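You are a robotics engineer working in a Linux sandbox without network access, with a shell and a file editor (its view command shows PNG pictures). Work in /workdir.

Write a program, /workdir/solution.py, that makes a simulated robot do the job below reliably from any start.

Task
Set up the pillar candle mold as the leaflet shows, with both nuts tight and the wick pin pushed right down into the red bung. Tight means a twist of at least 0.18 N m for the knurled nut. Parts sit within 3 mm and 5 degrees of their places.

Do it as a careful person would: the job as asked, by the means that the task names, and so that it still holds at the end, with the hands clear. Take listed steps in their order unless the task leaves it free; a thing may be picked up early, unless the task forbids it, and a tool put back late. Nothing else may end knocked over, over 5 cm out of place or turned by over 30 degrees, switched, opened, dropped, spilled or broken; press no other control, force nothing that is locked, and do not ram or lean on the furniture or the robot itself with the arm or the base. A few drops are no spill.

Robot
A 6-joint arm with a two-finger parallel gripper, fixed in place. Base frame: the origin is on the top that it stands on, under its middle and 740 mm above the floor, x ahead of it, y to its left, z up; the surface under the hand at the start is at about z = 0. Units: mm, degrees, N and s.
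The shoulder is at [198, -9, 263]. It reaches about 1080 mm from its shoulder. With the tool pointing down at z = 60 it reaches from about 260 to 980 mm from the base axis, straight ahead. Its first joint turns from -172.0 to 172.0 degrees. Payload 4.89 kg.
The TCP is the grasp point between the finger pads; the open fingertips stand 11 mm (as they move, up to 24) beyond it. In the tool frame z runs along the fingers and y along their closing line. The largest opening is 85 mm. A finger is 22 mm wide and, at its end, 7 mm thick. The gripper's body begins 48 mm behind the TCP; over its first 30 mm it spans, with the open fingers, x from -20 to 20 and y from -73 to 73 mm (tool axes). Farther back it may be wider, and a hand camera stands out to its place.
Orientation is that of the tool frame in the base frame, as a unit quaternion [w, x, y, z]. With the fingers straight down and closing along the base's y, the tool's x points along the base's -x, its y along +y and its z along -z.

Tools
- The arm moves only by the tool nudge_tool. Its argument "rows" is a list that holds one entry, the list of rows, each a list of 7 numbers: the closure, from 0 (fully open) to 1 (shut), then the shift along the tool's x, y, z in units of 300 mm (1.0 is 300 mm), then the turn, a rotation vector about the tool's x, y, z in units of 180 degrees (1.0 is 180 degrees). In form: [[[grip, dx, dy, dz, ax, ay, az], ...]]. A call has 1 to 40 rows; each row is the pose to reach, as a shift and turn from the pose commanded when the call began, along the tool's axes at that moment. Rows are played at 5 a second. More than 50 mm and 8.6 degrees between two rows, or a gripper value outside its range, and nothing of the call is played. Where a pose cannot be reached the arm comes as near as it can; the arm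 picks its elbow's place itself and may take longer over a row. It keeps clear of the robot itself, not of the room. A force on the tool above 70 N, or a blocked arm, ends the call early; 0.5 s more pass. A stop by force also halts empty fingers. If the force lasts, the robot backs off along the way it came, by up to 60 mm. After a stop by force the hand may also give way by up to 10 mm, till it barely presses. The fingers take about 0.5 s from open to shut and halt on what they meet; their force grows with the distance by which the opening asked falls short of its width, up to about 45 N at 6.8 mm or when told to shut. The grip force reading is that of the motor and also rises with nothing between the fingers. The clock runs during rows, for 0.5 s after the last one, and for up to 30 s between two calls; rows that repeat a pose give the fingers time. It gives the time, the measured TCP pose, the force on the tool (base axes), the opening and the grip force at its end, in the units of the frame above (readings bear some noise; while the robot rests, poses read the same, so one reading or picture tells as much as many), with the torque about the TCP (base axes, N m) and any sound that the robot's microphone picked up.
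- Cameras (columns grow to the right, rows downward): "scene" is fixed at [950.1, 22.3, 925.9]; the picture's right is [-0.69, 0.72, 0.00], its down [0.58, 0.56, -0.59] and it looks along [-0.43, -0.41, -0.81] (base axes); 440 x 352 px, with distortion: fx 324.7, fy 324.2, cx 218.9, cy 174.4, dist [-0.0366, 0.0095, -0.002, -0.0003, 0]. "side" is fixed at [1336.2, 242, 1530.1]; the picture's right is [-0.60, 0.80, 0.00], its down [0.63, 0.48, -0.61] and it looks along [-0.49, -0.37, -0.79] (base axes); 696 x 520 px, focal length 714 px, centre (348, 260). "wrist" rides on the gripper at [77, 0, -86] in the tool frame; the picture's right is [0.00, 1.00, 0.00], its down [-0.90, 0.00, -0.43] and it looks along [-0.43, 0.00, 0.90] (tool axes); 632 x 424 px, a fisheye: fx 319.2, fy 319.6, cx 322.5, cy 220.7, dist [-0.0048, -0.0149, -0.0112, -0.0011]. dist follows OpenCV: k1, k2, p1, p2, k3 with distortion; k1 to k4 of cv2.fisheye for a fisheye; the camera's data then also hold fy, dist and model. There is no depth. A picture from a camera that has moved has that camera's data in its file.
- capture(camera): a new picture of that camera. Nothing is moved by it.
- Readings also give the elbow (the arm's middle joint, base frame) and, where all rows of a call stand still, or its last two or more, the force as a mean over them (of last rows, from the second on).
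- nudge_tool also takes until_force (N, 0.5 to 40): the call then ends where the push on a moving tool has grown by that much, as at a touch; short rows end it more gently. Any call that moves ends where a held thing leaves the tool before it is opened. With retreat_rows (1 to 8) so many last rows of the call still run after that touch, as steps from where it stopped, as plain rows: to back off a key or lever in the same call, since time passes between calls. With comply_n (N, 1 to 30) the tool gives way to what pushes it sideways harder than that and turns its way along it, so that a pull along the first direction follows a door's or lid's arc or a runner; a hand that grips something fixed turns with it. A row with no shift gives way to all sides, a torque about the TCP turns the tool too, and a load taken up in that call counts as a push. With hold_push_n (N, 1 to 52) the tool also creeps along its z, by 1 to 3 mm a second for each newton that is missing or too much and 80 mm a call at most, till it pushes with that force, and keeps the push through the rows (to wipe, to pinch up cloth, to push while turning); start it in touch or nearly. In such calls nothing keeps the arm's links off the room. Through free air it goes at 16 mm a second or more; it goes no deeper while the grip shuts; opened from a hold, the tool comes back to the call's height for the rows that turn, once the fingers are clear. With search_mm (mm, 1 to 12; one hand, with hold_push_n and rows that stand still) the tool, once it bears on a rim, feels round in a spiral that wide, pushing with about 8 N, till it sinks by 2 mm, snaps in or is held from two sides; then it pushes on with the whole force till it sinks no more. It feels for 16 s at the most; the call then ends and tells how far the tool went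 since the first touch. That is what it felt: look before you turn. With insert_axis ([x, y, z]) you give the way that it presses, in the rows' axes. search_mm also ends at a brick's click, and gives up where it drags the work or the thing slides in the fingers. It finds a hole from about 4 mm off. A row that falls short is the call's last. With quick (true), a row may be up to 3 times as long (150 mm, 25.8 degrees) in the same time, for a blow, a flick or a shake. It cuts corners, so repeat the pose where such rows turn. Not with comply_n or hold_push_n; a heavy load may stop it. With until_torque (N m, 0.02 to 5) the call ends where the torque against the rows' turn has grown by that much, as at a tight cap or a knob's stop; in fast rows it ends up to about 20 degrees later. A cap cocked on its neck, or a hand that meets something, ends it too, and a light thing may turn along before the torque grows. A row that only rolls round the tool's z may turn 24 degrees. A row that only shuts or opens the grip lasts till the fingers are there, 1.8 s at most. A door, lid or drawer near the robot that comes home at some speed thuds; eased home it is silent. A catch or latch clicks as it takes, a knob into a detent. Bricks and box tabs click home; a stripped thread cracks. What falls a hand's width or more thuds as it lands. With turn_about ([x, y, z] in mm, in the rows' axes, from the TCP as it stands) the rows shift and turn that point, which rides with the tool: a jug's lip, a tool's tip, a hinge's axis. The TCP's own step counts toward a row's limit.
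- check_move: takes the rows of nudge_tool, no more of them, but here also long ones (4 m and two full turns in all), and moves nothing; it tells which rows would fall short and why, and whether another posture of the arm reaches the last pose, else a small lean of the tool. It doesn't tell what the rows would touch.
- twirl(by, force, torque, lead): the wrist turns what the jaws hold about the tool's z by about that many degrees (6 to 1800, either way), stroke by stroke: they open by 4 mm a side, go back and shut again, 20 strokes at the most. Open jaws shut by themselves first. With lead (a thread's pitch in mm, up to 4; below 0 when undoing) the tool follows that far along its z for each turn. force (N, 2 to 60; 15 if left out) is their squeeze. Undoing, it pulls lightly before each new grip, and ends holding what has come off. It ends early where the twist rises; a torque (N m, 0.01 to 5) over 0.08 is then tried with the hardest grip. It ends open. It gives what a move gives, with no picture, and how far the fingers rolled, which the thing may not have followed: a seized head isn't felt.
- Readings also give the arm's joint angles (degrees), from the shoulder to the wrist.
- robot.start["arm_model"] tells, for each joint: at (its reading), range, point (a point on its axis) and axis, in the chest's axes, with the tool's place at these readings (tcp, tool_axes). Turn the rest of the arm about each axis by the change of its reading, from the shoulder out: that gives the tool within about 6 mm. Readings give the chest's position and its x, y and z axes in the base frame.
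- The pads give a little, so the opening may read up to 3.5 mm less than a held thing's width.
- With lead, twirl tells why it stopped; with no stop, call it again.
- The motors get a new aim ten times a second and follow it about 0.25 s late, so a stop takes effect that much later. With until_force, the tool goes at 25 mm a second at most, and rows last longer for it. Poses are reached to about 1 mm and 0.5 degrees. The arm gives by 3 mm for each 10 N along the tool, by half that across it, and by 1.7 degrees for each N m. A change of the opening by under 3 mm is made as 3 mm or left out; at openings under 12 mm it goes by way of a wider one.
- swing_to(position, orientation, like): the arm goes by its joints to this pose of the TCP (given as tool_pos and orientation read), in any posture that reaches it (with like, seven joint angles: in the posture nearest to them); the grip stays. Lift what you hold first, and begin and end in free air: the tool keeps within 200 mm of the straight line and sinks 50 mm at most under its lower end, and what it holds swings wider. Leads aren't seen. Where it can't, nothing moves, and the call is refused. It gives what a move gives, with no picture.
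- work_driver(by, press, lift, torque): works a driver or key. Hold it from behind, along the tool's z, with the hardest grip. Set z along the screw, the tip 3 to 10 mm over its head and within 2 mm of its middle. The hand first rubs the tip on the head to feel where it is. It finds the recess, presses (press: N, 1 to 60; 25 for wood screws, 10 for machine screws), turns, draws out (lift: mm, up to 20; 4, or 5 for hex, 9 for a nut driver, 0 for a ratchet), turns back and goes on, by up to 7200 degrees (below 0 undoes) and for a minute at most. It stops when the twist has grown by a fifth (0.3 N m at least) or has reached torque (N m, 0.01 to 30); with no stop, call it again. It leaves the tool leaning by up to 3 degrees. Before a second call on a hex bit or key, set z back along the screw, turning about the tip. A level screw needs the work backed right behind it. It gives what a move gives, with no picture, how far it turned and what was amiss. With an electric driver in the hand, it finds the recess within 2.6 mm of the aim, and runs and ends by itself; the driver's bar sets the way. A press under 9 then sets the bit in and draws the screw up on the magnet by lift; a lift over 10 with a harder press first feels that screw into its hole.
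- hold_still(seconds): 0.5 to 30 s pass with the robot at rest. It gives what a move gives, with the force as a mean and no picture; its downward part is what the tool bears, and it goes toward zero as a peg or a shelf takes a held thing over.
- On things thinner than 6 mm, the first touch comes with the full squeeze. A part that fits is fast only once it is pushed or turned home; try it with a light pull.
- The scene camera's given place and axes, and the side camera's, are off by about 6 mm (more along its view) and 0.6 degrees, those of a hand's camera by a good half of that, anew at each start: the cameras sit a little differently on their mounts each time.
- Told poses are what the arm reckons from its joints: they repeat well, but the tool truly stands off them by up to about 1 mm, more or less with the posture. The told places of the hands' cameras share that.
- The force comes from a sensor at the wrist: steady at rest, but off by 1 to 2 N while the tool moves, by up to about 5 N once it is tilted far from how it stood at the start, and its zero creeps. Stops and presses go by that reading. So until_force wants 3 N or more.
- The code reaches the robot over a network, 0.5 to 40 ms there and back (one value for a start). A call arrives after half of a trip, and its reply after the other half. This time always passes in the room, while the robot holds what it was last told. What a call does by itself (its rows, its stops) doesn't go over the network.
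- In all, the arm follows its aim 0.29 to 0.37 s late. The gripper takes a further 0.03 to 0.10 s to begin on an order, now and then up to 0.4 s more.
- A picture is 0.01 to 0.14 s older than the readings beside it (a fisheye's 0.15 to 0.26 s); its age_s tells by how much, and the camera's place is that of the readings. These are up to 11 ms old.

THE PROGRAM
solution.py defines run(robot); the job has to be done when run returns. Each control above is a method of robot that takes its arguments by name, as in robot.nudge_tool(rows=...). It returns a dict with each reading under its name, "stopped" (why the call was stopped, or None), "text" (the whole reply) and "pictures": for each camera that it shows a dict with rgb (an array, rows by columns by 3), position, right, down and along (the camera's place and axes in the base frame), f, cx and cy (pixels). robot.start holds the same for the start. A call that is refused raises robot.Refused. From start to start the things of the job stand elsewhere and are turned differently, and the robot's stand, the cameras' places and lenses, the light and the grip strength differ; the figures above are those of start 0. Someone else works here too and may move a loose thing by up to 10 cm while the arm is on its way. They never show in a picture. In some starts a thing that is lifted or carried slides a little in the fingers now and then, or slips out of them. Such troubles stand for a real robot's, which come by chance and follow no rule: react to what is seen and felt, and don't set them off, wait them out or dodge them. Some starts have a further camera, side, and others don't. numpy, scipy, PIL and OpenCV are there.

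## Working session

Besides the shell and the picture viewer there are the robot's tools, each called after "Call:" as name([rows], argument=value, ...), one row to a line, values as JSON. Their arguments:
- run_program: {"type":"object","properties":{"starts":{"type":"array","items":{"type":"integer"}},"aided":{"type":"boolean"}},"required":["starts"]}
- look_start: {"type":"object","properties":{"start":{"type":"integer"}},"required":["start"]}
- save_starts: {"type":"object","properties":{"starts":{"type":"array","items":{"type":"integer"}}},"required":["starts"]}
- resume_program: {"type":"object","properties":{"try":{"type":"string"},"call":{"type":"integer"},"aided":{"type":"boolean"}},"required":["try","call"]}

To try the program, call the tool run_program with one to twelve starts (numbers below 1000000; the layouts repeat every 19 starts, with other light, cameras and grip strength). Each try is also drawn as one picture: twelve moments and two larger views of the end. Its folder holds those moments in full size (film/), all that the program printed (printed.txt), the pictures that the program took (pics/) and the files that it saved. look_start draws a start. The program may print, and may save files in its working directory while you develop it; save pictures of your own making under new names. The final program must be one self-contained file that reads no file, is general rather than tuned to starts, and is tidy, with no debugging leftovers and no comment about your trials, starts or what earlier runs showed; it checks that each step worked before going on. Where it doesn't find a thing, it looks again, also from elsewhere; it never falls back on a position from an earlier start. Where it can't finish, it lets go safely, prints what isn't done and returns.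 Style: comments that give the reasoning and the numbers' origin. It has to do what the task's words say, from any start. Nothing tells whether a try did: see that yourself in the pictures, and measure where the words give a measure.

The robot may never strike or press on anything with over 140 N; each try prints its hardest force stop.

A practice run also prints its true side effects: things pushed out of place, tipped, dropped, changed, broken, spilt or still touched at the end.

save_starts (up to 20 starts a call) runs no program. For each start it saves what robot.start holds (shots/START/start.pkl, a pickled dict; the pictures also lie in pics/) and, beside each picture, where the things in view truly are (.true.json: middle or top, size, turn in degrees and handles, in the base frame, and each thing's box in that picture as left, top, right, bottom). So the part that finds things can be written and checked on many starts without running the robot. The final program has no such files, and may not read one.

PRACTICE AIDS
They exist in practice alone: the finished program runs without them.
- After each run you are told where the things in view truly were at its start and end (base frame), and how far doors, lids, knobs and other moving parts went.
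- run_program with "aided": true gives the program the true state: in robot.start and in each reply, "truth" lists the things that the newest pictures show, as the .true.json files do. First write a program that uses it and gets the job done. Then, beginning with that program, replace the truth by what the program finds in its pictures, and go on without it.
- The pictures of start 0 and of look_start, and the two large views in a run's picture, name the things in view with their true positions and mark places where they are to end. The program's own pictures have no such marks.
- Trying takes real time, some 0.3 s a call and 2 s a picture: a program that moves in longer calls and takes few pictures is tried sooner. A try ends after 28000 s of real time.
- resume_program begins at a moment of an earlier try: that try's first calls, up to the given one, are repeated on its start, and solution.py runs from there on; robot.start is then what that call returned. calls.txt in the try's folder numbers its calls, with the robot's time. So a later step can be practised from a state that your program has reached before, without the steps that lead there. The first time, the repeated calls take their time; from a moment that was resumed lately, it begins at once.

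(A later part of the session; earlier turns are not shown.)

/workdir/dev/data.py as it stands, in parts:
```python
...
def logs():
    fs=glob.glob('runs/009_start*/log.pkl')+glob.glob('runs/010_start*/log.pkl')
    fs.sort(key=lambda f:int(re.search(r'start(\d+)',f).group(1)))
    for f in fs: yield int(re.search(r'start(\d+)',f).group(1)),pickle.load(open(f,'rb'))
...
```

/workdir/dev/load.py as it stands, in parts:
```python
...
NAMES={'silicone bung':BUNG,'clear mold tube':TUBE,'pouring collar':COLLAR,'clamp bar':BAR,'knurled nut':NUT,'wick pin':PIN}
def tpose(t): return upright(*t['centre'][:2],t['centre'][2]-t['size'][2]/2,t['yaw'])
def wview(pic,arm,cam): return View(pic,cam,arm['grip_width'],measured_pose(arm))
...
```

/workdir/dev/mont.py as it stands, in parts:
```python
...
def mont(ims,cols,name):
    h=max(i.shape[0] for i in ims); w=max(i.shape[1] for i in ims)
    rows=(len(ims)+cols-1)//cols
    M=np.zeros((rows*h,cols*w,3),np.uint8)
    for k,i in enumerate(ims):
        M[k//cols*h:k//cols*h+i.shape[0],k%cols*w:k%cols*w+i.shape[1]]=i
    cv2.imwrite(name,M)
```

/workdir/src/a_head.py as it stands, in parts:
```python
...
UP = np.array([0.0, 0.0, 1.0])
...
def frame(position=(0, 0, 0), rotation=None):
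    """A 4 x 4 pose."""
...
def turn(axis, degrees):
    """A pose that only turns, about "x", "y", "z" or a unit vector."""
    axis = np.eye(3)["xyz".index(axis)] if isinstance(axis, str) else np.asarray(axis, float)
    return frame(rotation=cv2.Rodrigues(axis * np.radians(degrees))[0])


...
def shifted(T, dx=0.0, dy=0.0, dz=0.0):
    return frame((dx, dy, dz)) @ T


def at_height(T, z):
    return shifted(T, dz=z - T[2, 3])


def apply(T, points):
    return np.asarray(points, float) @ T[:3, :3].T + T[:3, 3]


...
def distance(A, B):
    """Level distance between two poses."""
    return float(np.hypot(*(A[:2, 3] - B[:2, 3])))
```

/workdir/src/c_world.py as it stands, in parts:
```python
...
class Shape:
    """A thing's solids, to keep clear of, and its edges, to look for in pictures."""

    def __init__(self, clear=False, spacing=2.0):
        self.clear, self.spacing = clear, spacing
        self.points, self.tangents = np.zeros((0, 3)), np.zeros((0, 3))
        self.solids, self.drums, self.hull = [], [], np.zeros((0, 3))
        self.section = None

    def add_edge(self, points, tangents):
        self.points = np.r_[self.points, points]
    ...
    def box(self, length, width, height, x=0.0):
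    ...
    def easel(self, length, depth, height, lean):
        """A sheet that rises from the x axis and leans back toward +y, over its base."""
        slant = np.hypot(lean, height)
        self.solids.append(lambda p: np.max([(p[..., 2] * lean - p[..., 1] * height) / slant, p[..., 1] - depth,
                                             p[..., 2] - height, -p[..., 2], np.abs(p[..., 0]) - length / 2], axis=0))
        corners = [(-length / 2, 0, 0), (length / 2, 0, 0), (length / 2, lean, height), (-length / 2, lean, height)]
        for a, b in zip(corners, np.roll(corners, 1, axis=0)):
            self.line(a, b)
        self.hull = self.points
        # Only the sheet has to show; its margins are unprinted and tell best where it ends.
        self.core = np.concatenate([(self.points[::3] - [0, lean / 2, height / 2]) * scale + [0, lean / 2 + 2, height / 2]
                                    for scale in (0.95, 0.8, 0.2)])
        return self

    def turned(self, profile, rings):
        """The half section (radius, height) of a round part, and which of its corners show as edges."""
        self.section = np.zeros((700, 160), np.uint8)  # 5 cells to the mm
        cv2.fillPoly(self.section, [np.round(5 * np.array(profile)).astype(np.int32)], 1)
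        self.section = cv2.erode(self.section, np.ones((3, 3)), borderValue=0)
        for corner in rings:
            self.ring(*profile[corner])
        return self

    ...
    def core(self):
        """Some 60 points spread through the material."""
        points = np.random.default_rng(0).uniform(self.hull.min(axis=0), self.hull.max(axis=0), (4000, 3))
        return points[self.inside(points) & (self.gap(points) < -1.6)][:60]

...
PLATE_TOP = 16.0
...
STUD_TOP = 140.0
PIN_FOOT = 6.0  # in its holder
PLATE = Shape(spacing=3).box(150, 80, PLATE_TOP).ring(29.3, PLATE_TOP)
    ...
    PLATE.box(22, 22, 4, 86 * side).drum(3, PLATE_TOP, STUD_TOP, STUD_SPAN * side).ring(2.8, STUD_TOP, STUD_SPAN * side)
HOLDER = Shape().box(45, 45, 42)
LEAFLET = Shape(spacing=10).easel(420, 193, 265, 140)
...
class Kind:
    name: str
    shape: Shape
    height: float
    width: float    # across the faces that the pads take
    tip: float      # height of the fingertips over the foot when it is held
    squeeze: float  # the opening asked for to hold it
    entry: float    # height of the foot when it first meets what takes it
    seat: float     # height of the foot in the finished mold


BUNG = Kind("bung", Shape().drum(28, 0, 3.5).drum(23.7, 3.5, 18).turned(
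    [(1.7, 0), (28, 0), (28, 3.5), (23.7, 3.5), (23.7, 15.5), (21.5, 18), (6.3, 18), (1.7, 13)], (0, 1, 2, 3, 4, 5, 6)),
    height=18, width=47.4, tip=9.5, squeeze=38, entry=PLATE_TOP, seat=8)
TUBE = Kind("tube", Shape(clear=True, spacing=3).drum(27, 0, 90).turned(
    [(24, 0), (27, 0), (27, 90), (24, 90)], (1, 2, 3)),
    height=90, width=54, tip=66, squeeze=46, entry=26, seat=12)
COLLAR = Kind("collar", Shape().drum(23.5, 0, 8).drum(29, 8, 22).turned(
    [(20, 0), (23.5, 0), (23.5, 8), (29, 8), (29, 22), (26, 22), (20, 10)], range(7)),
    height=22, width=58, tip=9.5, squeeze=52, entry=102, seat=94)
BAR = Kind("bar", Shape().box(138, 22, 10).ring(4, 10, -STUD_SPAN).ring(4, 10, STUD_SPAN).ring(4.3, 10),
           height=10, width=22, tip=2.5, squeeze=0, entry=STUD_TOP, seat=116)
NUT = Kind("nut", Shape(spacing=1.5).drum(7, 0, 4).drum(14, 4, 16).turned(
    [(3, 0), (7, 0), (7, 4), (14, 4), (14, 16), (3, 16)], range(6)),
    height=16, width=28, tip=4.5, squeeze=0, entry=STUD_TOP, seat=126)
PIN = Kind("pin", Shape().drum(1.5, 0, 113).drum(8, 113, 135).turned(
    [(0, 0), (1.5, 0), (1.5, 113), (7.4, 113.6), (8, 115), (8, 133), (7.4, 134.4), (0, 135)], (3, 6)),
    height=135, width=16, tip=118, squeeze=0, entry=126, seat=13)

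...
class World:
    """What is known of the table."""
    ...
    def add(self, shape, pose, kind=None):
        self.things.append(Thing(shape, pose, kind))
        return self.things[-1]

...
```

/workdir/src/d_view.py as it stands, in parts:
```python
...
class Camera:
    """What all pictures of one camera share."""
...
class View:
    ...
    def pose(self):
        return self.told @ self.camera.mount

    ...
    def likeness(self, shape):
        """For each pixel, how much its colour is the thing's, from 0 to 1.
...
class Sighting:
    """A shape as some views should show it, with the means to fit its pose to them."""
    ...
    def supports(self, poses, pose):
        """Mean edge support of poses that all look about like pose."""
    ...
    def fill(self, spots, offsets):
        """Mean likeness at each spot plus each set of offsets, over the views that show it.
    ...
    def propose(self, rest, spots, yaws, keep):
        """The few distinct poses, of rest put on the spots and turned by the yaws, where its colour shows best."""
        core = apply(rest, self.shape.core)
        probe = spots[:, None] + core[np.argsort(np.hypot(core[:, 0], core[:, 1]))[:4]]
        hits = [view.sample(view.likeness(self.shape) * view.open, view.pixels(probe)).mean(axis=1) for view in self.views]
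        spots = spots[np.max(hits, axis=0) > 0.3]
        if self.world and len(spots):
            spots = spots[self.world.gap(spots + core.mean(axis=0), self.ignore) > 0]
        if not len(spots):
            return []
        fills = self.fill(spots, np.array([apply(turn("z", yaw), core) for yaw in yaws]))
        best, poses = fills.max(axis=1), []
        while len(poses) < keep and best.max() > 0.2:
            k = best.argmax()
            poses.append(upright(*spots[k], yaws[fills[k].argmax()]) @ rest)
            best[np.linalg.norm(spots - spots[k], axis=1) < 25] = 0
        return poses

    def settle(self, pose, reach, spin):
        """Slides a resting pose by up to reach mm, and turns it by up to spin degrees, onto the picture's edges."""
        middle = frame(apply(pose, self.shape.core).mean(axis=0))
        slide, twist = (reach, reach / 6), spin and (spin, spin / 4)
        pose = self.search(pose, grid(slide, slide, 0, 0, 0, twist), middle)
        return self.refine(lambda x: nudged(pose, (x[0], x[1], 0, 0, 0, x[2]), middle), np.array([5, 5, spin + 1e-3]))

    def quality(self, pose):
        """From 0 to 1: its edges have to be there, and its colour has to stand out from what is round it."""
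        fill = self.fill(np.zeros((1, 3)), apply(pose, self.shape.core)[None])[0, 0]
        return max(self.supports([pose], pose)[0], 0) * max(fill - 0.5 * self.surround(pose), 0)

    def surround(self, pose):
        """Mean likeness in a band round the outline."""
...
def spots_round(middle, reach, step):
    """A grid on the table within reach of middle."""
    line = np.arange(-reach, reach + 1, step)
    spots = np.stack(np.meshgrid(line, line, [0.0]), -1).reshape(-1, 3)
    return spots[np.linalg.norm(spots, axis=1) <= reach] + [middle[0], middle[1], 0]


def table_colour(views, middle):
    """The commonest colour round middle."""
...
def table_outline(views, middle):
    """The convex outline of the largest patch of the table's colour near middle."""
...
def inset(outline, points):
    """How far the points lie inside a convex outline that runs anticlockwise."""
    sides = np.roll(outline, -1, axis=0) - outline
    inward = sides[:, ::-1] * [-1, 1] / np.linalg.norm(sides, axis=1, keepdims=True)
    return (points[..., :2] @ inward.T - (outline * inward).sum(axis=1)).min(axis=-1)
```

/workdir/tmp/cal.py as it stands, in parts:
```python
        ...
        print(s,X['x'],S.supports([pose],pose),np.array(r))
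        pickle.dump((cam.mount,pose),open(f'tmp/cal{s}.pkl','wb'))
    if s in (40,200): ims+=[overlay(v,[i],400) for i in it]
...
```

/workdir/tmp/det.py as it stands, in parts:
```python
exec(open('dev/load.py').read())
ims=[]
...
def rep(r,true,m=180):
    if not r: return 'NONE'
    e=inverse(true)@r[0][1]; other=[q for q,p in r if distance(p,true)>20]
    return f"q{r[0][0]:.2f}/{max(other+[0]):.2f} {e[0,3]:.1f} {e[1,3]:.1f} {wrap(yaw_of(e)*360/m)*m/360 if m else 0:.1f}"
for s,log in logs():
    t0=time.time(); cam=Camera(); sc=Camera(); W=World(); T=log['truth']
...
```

```bash
cd /workdir && python3 - <<'E'
s=open('src/c_world.py').read()
old=s[s.index("        # Only the sheet has"):s.index("    def turned(self")]
new='''        # Only the sheet has to show, and its unprinted margins tell best where it ends.
        middle = np.array([0, lean / 2, height / 2])
        self.core, self.halo = (np.concatenate([(self.points[::3] - middle) * scale + middle + [0, 2, 0] for scale in scales])
                                for scales in ((0.93, 0.75, 0.2), (1.15,)))
        return self

'''
s=s.replace(old,new)
s=s.replace("        self.section = None\n","        self.section = None\n        self.halo = None  # for large flat things: points just beside them\n",1)
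s=s.replace("HOLDER = Shape()","PLATE.halo = Shape(spacing=20).box(190, 116, 12).points\nHOLDER = Shape()")
open('src/c_world.py','w').write(s)
s=open('src/d_view.py').read()
s=s.replace('''        best, poses = fills.max(axis=1), []''','''        if self.shape.halo is not None:
            fills -= self.fill(spots, np.array([apply(turn("z", yaw) @ rest, self.shape.halo) for yaw in yaws]))
        best, poses = fills.max(axis=1), []''')
open('src/d_view.py','w').write(s)
E
python3 tmp/det.py
```

```text
0 leaflet q0.60/0.00 0.3 2.7 -0.5 0.8s | plate q0.52/0.16 1.7 0.1 -0.1 1.5s
20 leaflet q0.70/0.00 0.7 -2.6 2.2 0.7s | plate q0.59/0.18 -1.5 -1.7 0.1 1.4s
40 leaflet q0.67/0.00 1.1 8.8 -0.3 0.7s | plate q0.53/0.12 2.3 2.4 0.2 1.3s
60 leaflet q0.59/0.59 7.9 23.5 -1.9 0.8s | plate q0.50/0.00 4.6 1.9 -0.8 1.4s
80 leaflet q0.40/0.00 -9.2 13.9 -0.7 0.8s | plate q0.64/0.00 -1.0 -4.2 0.1 1.5s
100 leaflet q0.45/0.37 3.2 -5.6 0.9 0.8s | plate q0.50/0.00 1.2 -9.0 -0.4 1.5s
120 leaflet q0.53/0.00 -3.2 -2.0 -1.9 0.8s | plate q0.49/0.00 0.7 1.2 -0.6 1.4s
140 leaflet q0.63/0.00 0.4 6.9 0.0 0.7s | plate q0.46/0.00 -1.0 3.5 0.1 1.3s
160 leaflet q0.69/0.00 4.8 2.7 0.1 0.8s | plate q0.55/0.00 4.1 -1.9 -0.2 1.4s
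180 leaflet q0.36/0.00 16.1 10.2 0.1 0.7s | plate q0.49/0.00 0.8 -1.1 -0.0 1.3s
200 leaflet q0.41/0.00 -7.6 1.8 -1.0 0.7s | plate q0.43/0.00 0.6 -3.2 -0.3 1.2s
220 leaflet q0.65/0.00 5.8 5.5 -0.3 0.7s | plate q0.52/0.00 0.5 1.4 -0.2 1.4s
240 leaflet q0.61/0.61 6.0 20.9 -1.0 0.8s | plate q0.54/0.00 2.1 3.1 0.1 1.4s
260 leaflet q0.68/0.00 6.9 8.6 0.7 0.7s | plate q0.42/0.08 1.8 1.8 0.3 1.3s
280 leaflet q0.64/0.00 -0.5 3.7 -0.0 0.8s | plate q0.51/0.00 -5.3 0.7 0.3 1.5s
300 leaflet q0.55/0.55 -10.1 -22.2 -0.2 0.7s | plate q0.55/0.00 2.4 -2.3 -0.4 1.3s
320 leaflet q0.53/0.00 3.6 15.1 2.2 0.8s | plate q0.51/0.00 3.6 -4.9 0.2 1.4s
340 leaflet q0.64/0.00 12.2 8.7 -0.2 0.8s | plate q0.48/0.12 4.1 4.5 -0.1 1.4s
360 leaflet q0.71/0.00 -7.3 0.6 -1.1 0.6s | plate q0.55/0.00 -4.2 1.4 -0.1 1.2s
```

```bash
cd /workdir && python3 - <<'E'
s=open('src/c_world.py').read()
s=s.replace('''    seat: float     # height of the foot in the finished mold
''','''    seat: float     # height of the foot in the finished mold
    tilts: tuple    # how it can come to rest, as turns about its x; the first is the right way up

    def rest(self, tilt):
        """Its pose on the table with that tilt, its bulk over the origin."""
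        if self is PIN and not tilt:
            return frame((0, 0, PIN_FOOT))
        T = turn("x", tilt)
        return shifted(T, dy=-apply(T, self.shape.core * UP)[:, 1].mean(), dz=-apply(T, self.shape.hull)[:, 2].min())
''')
s=s.replace("entry=PLATE_TOP, seat=8)","entry=PLATE_TOP, seat=8, tilts=(0, 180, 110))").replace("entry=26, seat=12)","entry=26, seat=12, tilts=(0, 90))")
s=s.replace("entry=102, seat=94)","entry=102, seat=94, tilts=(0, 180, 90))").replace("entry=STUD_TOP, seat=116)","entry=STUD_TOP, seat=116, tilts=(0, 90))")
s=s.replace("entry=STUD_TOP, seat=126)","entry=STUD_TOP, seat=126, tilts=(0, 180, 90))").replace("entry=126, seat=13)","entry=126, seat=13, tilts=(0, 86.7))")
open('src/c_world.py','w').write(s)
E
cat > tmp/det2.py <<'E'
exec(open('dev/load.py').read())
exec(open('tmp/det.py').read().split('for s,log')[0].split('\n',1)[1])
ims=[]
for s,log in logs():
    t0=time.time(); cam=Camera(); W=World(); T=log['truth']
    cam.mount,P=pickle.load(open(f'tmp/cal{s}.pkl','rb')); mid=P[:3,3]
    V=[wview(log[k]['pictures']['wrist'],log[k]['arm'],cam) for k in ['s0','s1','s2','c0','c1','c2','c3']]
    cam.table=table_colour(V[:3],mid); out=table_outline(V[:3],mid)
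    tl=tpose([t for t in T if t['name']=='leaflet'][0])@frame((0,-96.5,.5))
    S=Sighting(LEAFLET,V); p=S.settle(shifted(tl,10,-15),30,4); line=f"{s:3d} L {rep([(S.quality(p),p)],tl,360)}"
    W.leaflet=W.add(LEAFLET,p); W.plate=W.add(PLATE,P)
    sp=spots_round(mid,600,5); sp=sp[inset(out,sp)>10]
    for k in (PIN,BUNG,BAR,COLLAR,NUT,NUT,TUBE):
        S=Sighting(k.shape,V,W); r=best(S,k.rest(0),sp,np.arange(0,180,6) if k is BAR else [0],4,6,6 if k is BAR else 0)
        ts=[tpose(t) for t in T if NAMES.get(t['name']) is k]
        t=min(ts,key=lambda t:distance(t,r[0][1])) if r else ts[0]
        r=[x for x in r if x is r[0] or all(distance(x[1],u)>20 for u in ts)]
        line+=f" |{k.name} {rep(r,t if k is BAR else frame(t[:3,3]),180 if k is BAR else 0)[:-4 if k is not BAR else None]}"
        if r: th=W.add(k.shape,r[0][1],k)
        if k is PIN:
            S=Sighting(HOLDER,V,W,[th]); h=frame(th.pose[:2,3]); h=max((S.settle(h@turn('z',y),6,12) for y in range(0,90,22)),key=S.quality)
            line+=f" H {rep([(S.quality(h),h)],at_height(t,0),90)}"; W.holder=W.add(HOLDER,h)
    print(line,f'{time.time()-t0:.0f}s')
E
python3 tmp/det2.py
```

```text
  0 L q0.76/0.00 0.4 2.0 -0.5 |pin q0.14/0.14 -244.6 203.8 H q0.07/0.07 251.0 -193.7 0.1 |bung q0.88/0.00 0.1 0.2 |bar q0.83/0.44 1.6 -0.6 -0.2 |collar q0.79/0.05 -0.5 0.1 |nut q0.83/0.10 -1.5 0.7 |nut q0.33/0.10 -0.6 0.4 |tube q0.52/0.05 -0.8 0.4 19s
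 20 L q0.69/0.00 -1.2 4.6 0.2 |pin q0.15/0.15 -283.6 203.2 H q0.43/0.43 282.4 -193.0 0.3 |bung q0.90/0.00 2.2 0.9 |bar q0.88/0.36 -1.4 -0.7 0.0 |collar q0.70/0.07 3.9 0.6 |nut q0.82/0.05 1.9 0.5 |nut q0.79/0.00 2.3 0.5 |tube q0.48/0.03 2.4 -0.6 18s
 40 L q0.76/0.00 0.1 1.7 -0.2 |pin q0.07/0.07 -213.5 116.1 H q0.00/0.00 215.2 -121.8 12.0 |bung q0.89/0.16 0.8 1.9 |bar q0.88/0.34 1.9 0.8 0.4 |collar q0.71/0.06 2.8 1.3 |nut q0.81/0.08 -0.3 1.2 |nut q0.46/0.08 -0.3 0.8 |tube q0.51/0.04 1.1 1.4 18s
 60 L q0.74/0.00 1.4 2.8 -0.2 |pin q0.07/0.07 -253.9 114.5 H q0.00/0.00 253.0 -113.8 11.5 |bung q0.87/0.03 -1.0 0.7 |bar q0.89/0.38 -2.3 0.4 -0.4 |collar q0.84/0.09 -1.1 0.2 |nut q0.74/0.19 -1.6 1.1 |nut q0.73/0.19 -2.4 0.9 |tube q0.59/0.06 -2.0 0.4 19s
 80 L q0.67/0.00 -1.5 3.5 -0.3 |pin q0.13/0.13 -214.7 606.6 H q0.00/0.00 -602.3 -207.5 0.2 |bung q0.87/0.00 1.6 2.2 |bar q0.49/0.20 0.5 -0.3 -0.2 |collar q0.78/0.12 0.2 1.7 |nut q0.80/0.05 1.1 0.7 |nut q0.69/0.05 -0.2 1.9 |tube q0.57/0.06 0.2 0.8 17s
100 L q0.71/0.00 1.3 3.1 0.1 |pin q0.15/0.15 -222.3 202.0 H q0.25/0.25 221.9 -191.8 -0.3 |bung q0.88/0.01 0.2 0.1 |bar q0.84/0.45 -1.1 1.1 -0.3 |collar q0.63/0.04 1.7 -0.4 |nut q0.81/0.07 -1.1 -0.5 |nut q0.75/0.07 -0.6 -0.5 |tube q0.46/0.05 -0.4 -0.0 17s
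120 L q0.69/0.00 -0.3 4.4 -0.4 |pin q0.02/0.02 -650.6 250.3 H q0.00/0.00 -631.9 -283.9 -41.9 |bung q0.89/0.00 -0.3 0.7 |bar q0.87/0.44 -0.9 -1.2 -0.4 |collar q0.79/0.00 0.2 1.0 |nut q0.72/0.03 1.3 0.9 |nut q0.70/0.00 1.2 1.6 |tube q0.44/0.06 0.2 1.8 15s
140 L q0.67/0.00 0.8 2.4 -0.1 |pin q0.14/0.14 -252.9 203.1 H q0.07/0.07 258.4 -193.3 0.3 |bung q0.87/0.00 0.1 0.7 |bar q0.87/0.45 1.1 -0.9 -0.4 |collar q0.68/0.01 0.0 0.9 |nut q0.74/0.10 -0.6 0.1 |nut q0.65/0.10 -1.1 -0.1 |tube q0.43/0.05 1.8 -0.1 16s
160 L q0.76/0.00 2.0 1.6 0.1 |pin q0.10/0.10 -271.2 160.0 H q0.00/0.00 277.1 -165.9 3.0 |bung q0.88/0.00 0.6 1.2 |bar q0.84/0.33 0.6 -1.3 0.3 |collar q0.62/0.10 1.0 1.1 |nut q0.80/0.08 -1.6 1.4 |nut q0.75/0.08 -1.0 1.1 |tube q0.49/0.05 -0.5 0.7 17s
180 L q0.66/0.00 1.0 2.4 0.2 |pin q0.13/0.13 -277.4 204.4 H q0.29/0.29 278.9 -193.7 -0.5 |bung q0.89/0.00 0.1 0.9 |bar q0.89/0.45 0.7 -1.6 -0.1 |collar q0.76/0.01 1.5 0.6 |nut q0.80/0.05 0.4 1.2 |nut q0.77/0.05 -0.6 1.2 |tube q0.50/0.05 0.6 0.0 16s
200 L q0.70/0.00 -3.7 3.7 -0.4 |pin q0.02/0.02 -563.6 329.1 H q0.00/0.00 -639.7 -165.6 -42.6 |bung q0.90/0.00 -1.3 -0.1 |bar q0.87/0.28 -0.5 -0.8 0.2 |collar q0.80/0.00 0.4 0.9 |nut q0.84/0.00 0.1 0.4 |nut q0.78/0.00 0.5 0.8 |tube q0.63/0.05 -0.9 1.1 18s
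220 L q0.72/0.00 0.2 2.7 0.0 |pin q0.14/0.14 -250.0 204.1 H q0.31/0.31 246.2 -193.1 1.0 |bung q0.64/0.00 2.1 1.0 |bar q0.87/0.24 0.4 -1.1 0.0 |collar q0.71/0.03 0.1 2.1 |nut q0.76/0.13 0.1 0.6 |nut q0.63/0.13 -0.5 0.2 |tube q0.46/0.05 0.5 1.3 17s
240 L q0.73/0.00 -0.1 4.6 -0.2 |pin q0.13/0.13 -267.7 202.3 H q0.32/0.32 276.2 -191.8 0.3 |bung q0.86/0.00 0.6 -0.1 |bar q0.86/0.31 -0.5 -0.7 0.2 |collar q0.76/0.02 1.1 -0.8 |nut q0.78/0.03 -0.8 -0.3 |nut q0.70/0.03 -0.6 -0.9 |tube q0.51/0.09 0.8 -0.8 16s
260 L q0.74/0.00 1.5 3.0 -0.4 |pin q0.02/0.02 -276.8 631.2 H q0.00/0.00 -629.1 -269.0 -13.3 |bung q0.85/0.04 0.6 -1.3 |bar q0.85/0.39 -0.8 1.6 0.3 |collar q0.02/0.02 -14.3 -313.5 |nut q0.80/0.09 -0.3 -1.6 |nut q0.73/0.06 -0.5 -1.9 |tube q0.41/0.04 1.2 -1.9 14s
280 L q0.65/0.00 -1.8 1.6 -0.1 |pin q0.00/0.00 -701.8 230.6 H q0.00/0.00 -663.1 -332.2 -39.3 |bung q0.87/0.03 -1.9 0.4 |bar q0.85/0.34 -2.1 -1.0 -0.1 |collar q0.69/0.00 -2.8 0.1 |nut q0.74/0.00 -1.5 0.9 |nut q0.39/0.00 -2.4 1.1 |tube q0.42/0.05 -1.8 0.9 14s
300 L q0.69/0.00 -1.6 2.8 -0.4 |pin q0.00/0.00 -213.3 225.0 H q0.00/0.00 205.9 -228.5 15.9 |bung q0.81/0.00 1.6 -0.7 |bar q0.89/0.48 1.1 0.1 0.1 |collar q0.72/0.03 1.6 0.2 |nut q0.86/0.18 0.5 -0.1 |nut q0.79/0.18 0.5 -0.1 |tube q0.58/0.07 1.7 0.4 15s
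320 L q0.76/0.00 -0.8 3.0 0.3 |pin q0.00/0.00 -699.9 212.7 H q0.00/0.00 -637.3 -342.0 -12.8 |bung q0.82/0.00 -1.6 1.1 |bar q0.87/0.33 -0.7 -0.1 -0.4 |collar q0.76/0.00 -0.9 1.3 |nut q0.62/0.00 -0.4 0.7 |nut q0.52/0.00 -1.5 1.2 |tube q0.49/0.09 -1.3 2.0 14s
340 L q0.62/0.00 -0.5 3.3 -0.1 |pin q0.15/0.15 -250.2 203.6 H q0.00/0.00 253.9 -195.3 9.9 |bung q0.83/0.04 2.1 0.9 |bar q0.87/0.31 1.0 0.4 -0.4 |collar q0.80/0.13 1.2 -0.4 |nut q0.79/0.09 0.8 -0.1 |nut q0.70/0.09 0.1 1.0 |tube q0.36/0.01 0.8 -0.6 14s
360 L q0.68/0.00 -0.2 3.7 0.2 |pin q0.00/0.00 -625.0 183.7 H q0.02/0.02 -579.0 -314.0 -32.7 |bung q0.90/0.00 -0.4 0.8 |bar q0.82/0.37 -0.4 0.8 -0.4 |collar q0.00/0.00 391.5 -195.7 |nut q0.76/0.00 -0.4 0.6 |nut q0.74/0.00 -0.4 0.7 |tube q0.51/0.14 -0.8 0.6 17s
```

```bash
cd /workdir && cat > tmp/v3.py <<'E'
exec(open('dev/load.py').read())
ims=[]
for s,log in logs():
    if s not in (260,360): continue
    cam=Camera(); cam.mount,P=pickle.load(open(f'tmp/cal{s}.pkl','rb')); mid=P[:3,3]
    V=[wview(log[k]['pictures']['wrist'],log[k]['arm'],cam) for k in ['s0','s1','s2','c0','c1','c2','c3']]
    cam.table=table_colour(V[:3],mid)
    for k in (PIN,COLLAR):
        t=[tpose(t) for t in log['truth'] if NAMES.get(t['name']) is k][0]
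        S=Sighting(k.shape,V); print(k.name,len(k.shape.core),S.fill(t[None,:3,3],k.shape.core[None]),S.supports([t],t),S.surround(t),inset(table_outline(V[:3],mid),t[:3,3]))
    for v in (V[1],V[2]):
        ims.append(np.dstack([(255*v.likeness(x.shape)*v.open).astype(np.uint8) for x in (PIN,TUBE,COLLAR)]))
    ims.append(V[2].picture['rgb'][:,:,::-1])
mont(ims,3,'tmp/a.png')
E
python3 tmp/v3.py; sed 's/for s,log in logs():/for s,log in list(logs())[:1]:/' tmp/det2.py > tmp/v4.py; python3 -m cProfile -s tottime tmp/v4.py | head -22 | cut -c1-150
```

```text
pin 60 [[0.83]] [0.25] 0.0 274.32466413945497
collar 60 [[0.58]] [0.81] 0.0 361.3636474609375
pin 60 [[0.73]] [0.32] 0.0 311.62603073515623
collar 60 [[0.68]] [0.79] 0.024306186554643942 333.1763571845989
  0 L q0.76/0.00 0.4 2.0 -0.5 |pin q0.14/0.14 -244.6 203.8 H q0.07/0.07 251.0 -193.7 0.1 |bung q0.88/0.00 0.1 0.2 |bar q0.83/0.44 1.6 -0.6 -0.2 |colla
         2574427 function calls (2556628 primitive calls) in 20.058 seconds

   Ordered by: internal time

   ncalls  tottime  percall  cumtime  percall filename:lineno(function)
    71362    6.884    0.000    6.884    0.000 {method 'reduce' of 'numpy.ufunc' objects}
     5134    1.665    0.000    1.665    0.000 {built-in method scipy.ndimage._nd_image.geometric_transform}
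    29467    1.541    0.000    1.550    0.000 a_head:54(apply)
    10562    1.528    0.000    3.500    0.000 d_view:49(pixels)
     7910    0.644    0.000    3.974    0.001 c_world:54(<lambda>)
     8905    0.590    0.000    4.123    0.000 c_world:45(<lambda>)
       69    0.495    0.007    7.953    0.115 d_view:167(supports)
     2506    0.414    0.000    0.678    0.000 c_world:118(sight_lines)
    16815    0.393    0.000    6.734    0.000 c_world:10(gap_of)
    24127    0.384    0.000    2.518    0.000 _linalg.py:2623(norm)
     1021    0.382    0.000    2.922    0.003 d_view:68(normals)
    10562    0.354    0.000    0.464    0.000 _polynomial_impl.py:711(polyval)
    19470    0.324    0.000    0.342    0.000 shape_base.py:380(stack)
    41514    0.217    0.000    0.441    0.000 a_head:58(inverse)
       20    0.194    0.010    0.194    0.010 {built-in method _pickle.load}
      538    0.170    0.000    0.940    0.002 d_view:133(trace)
```

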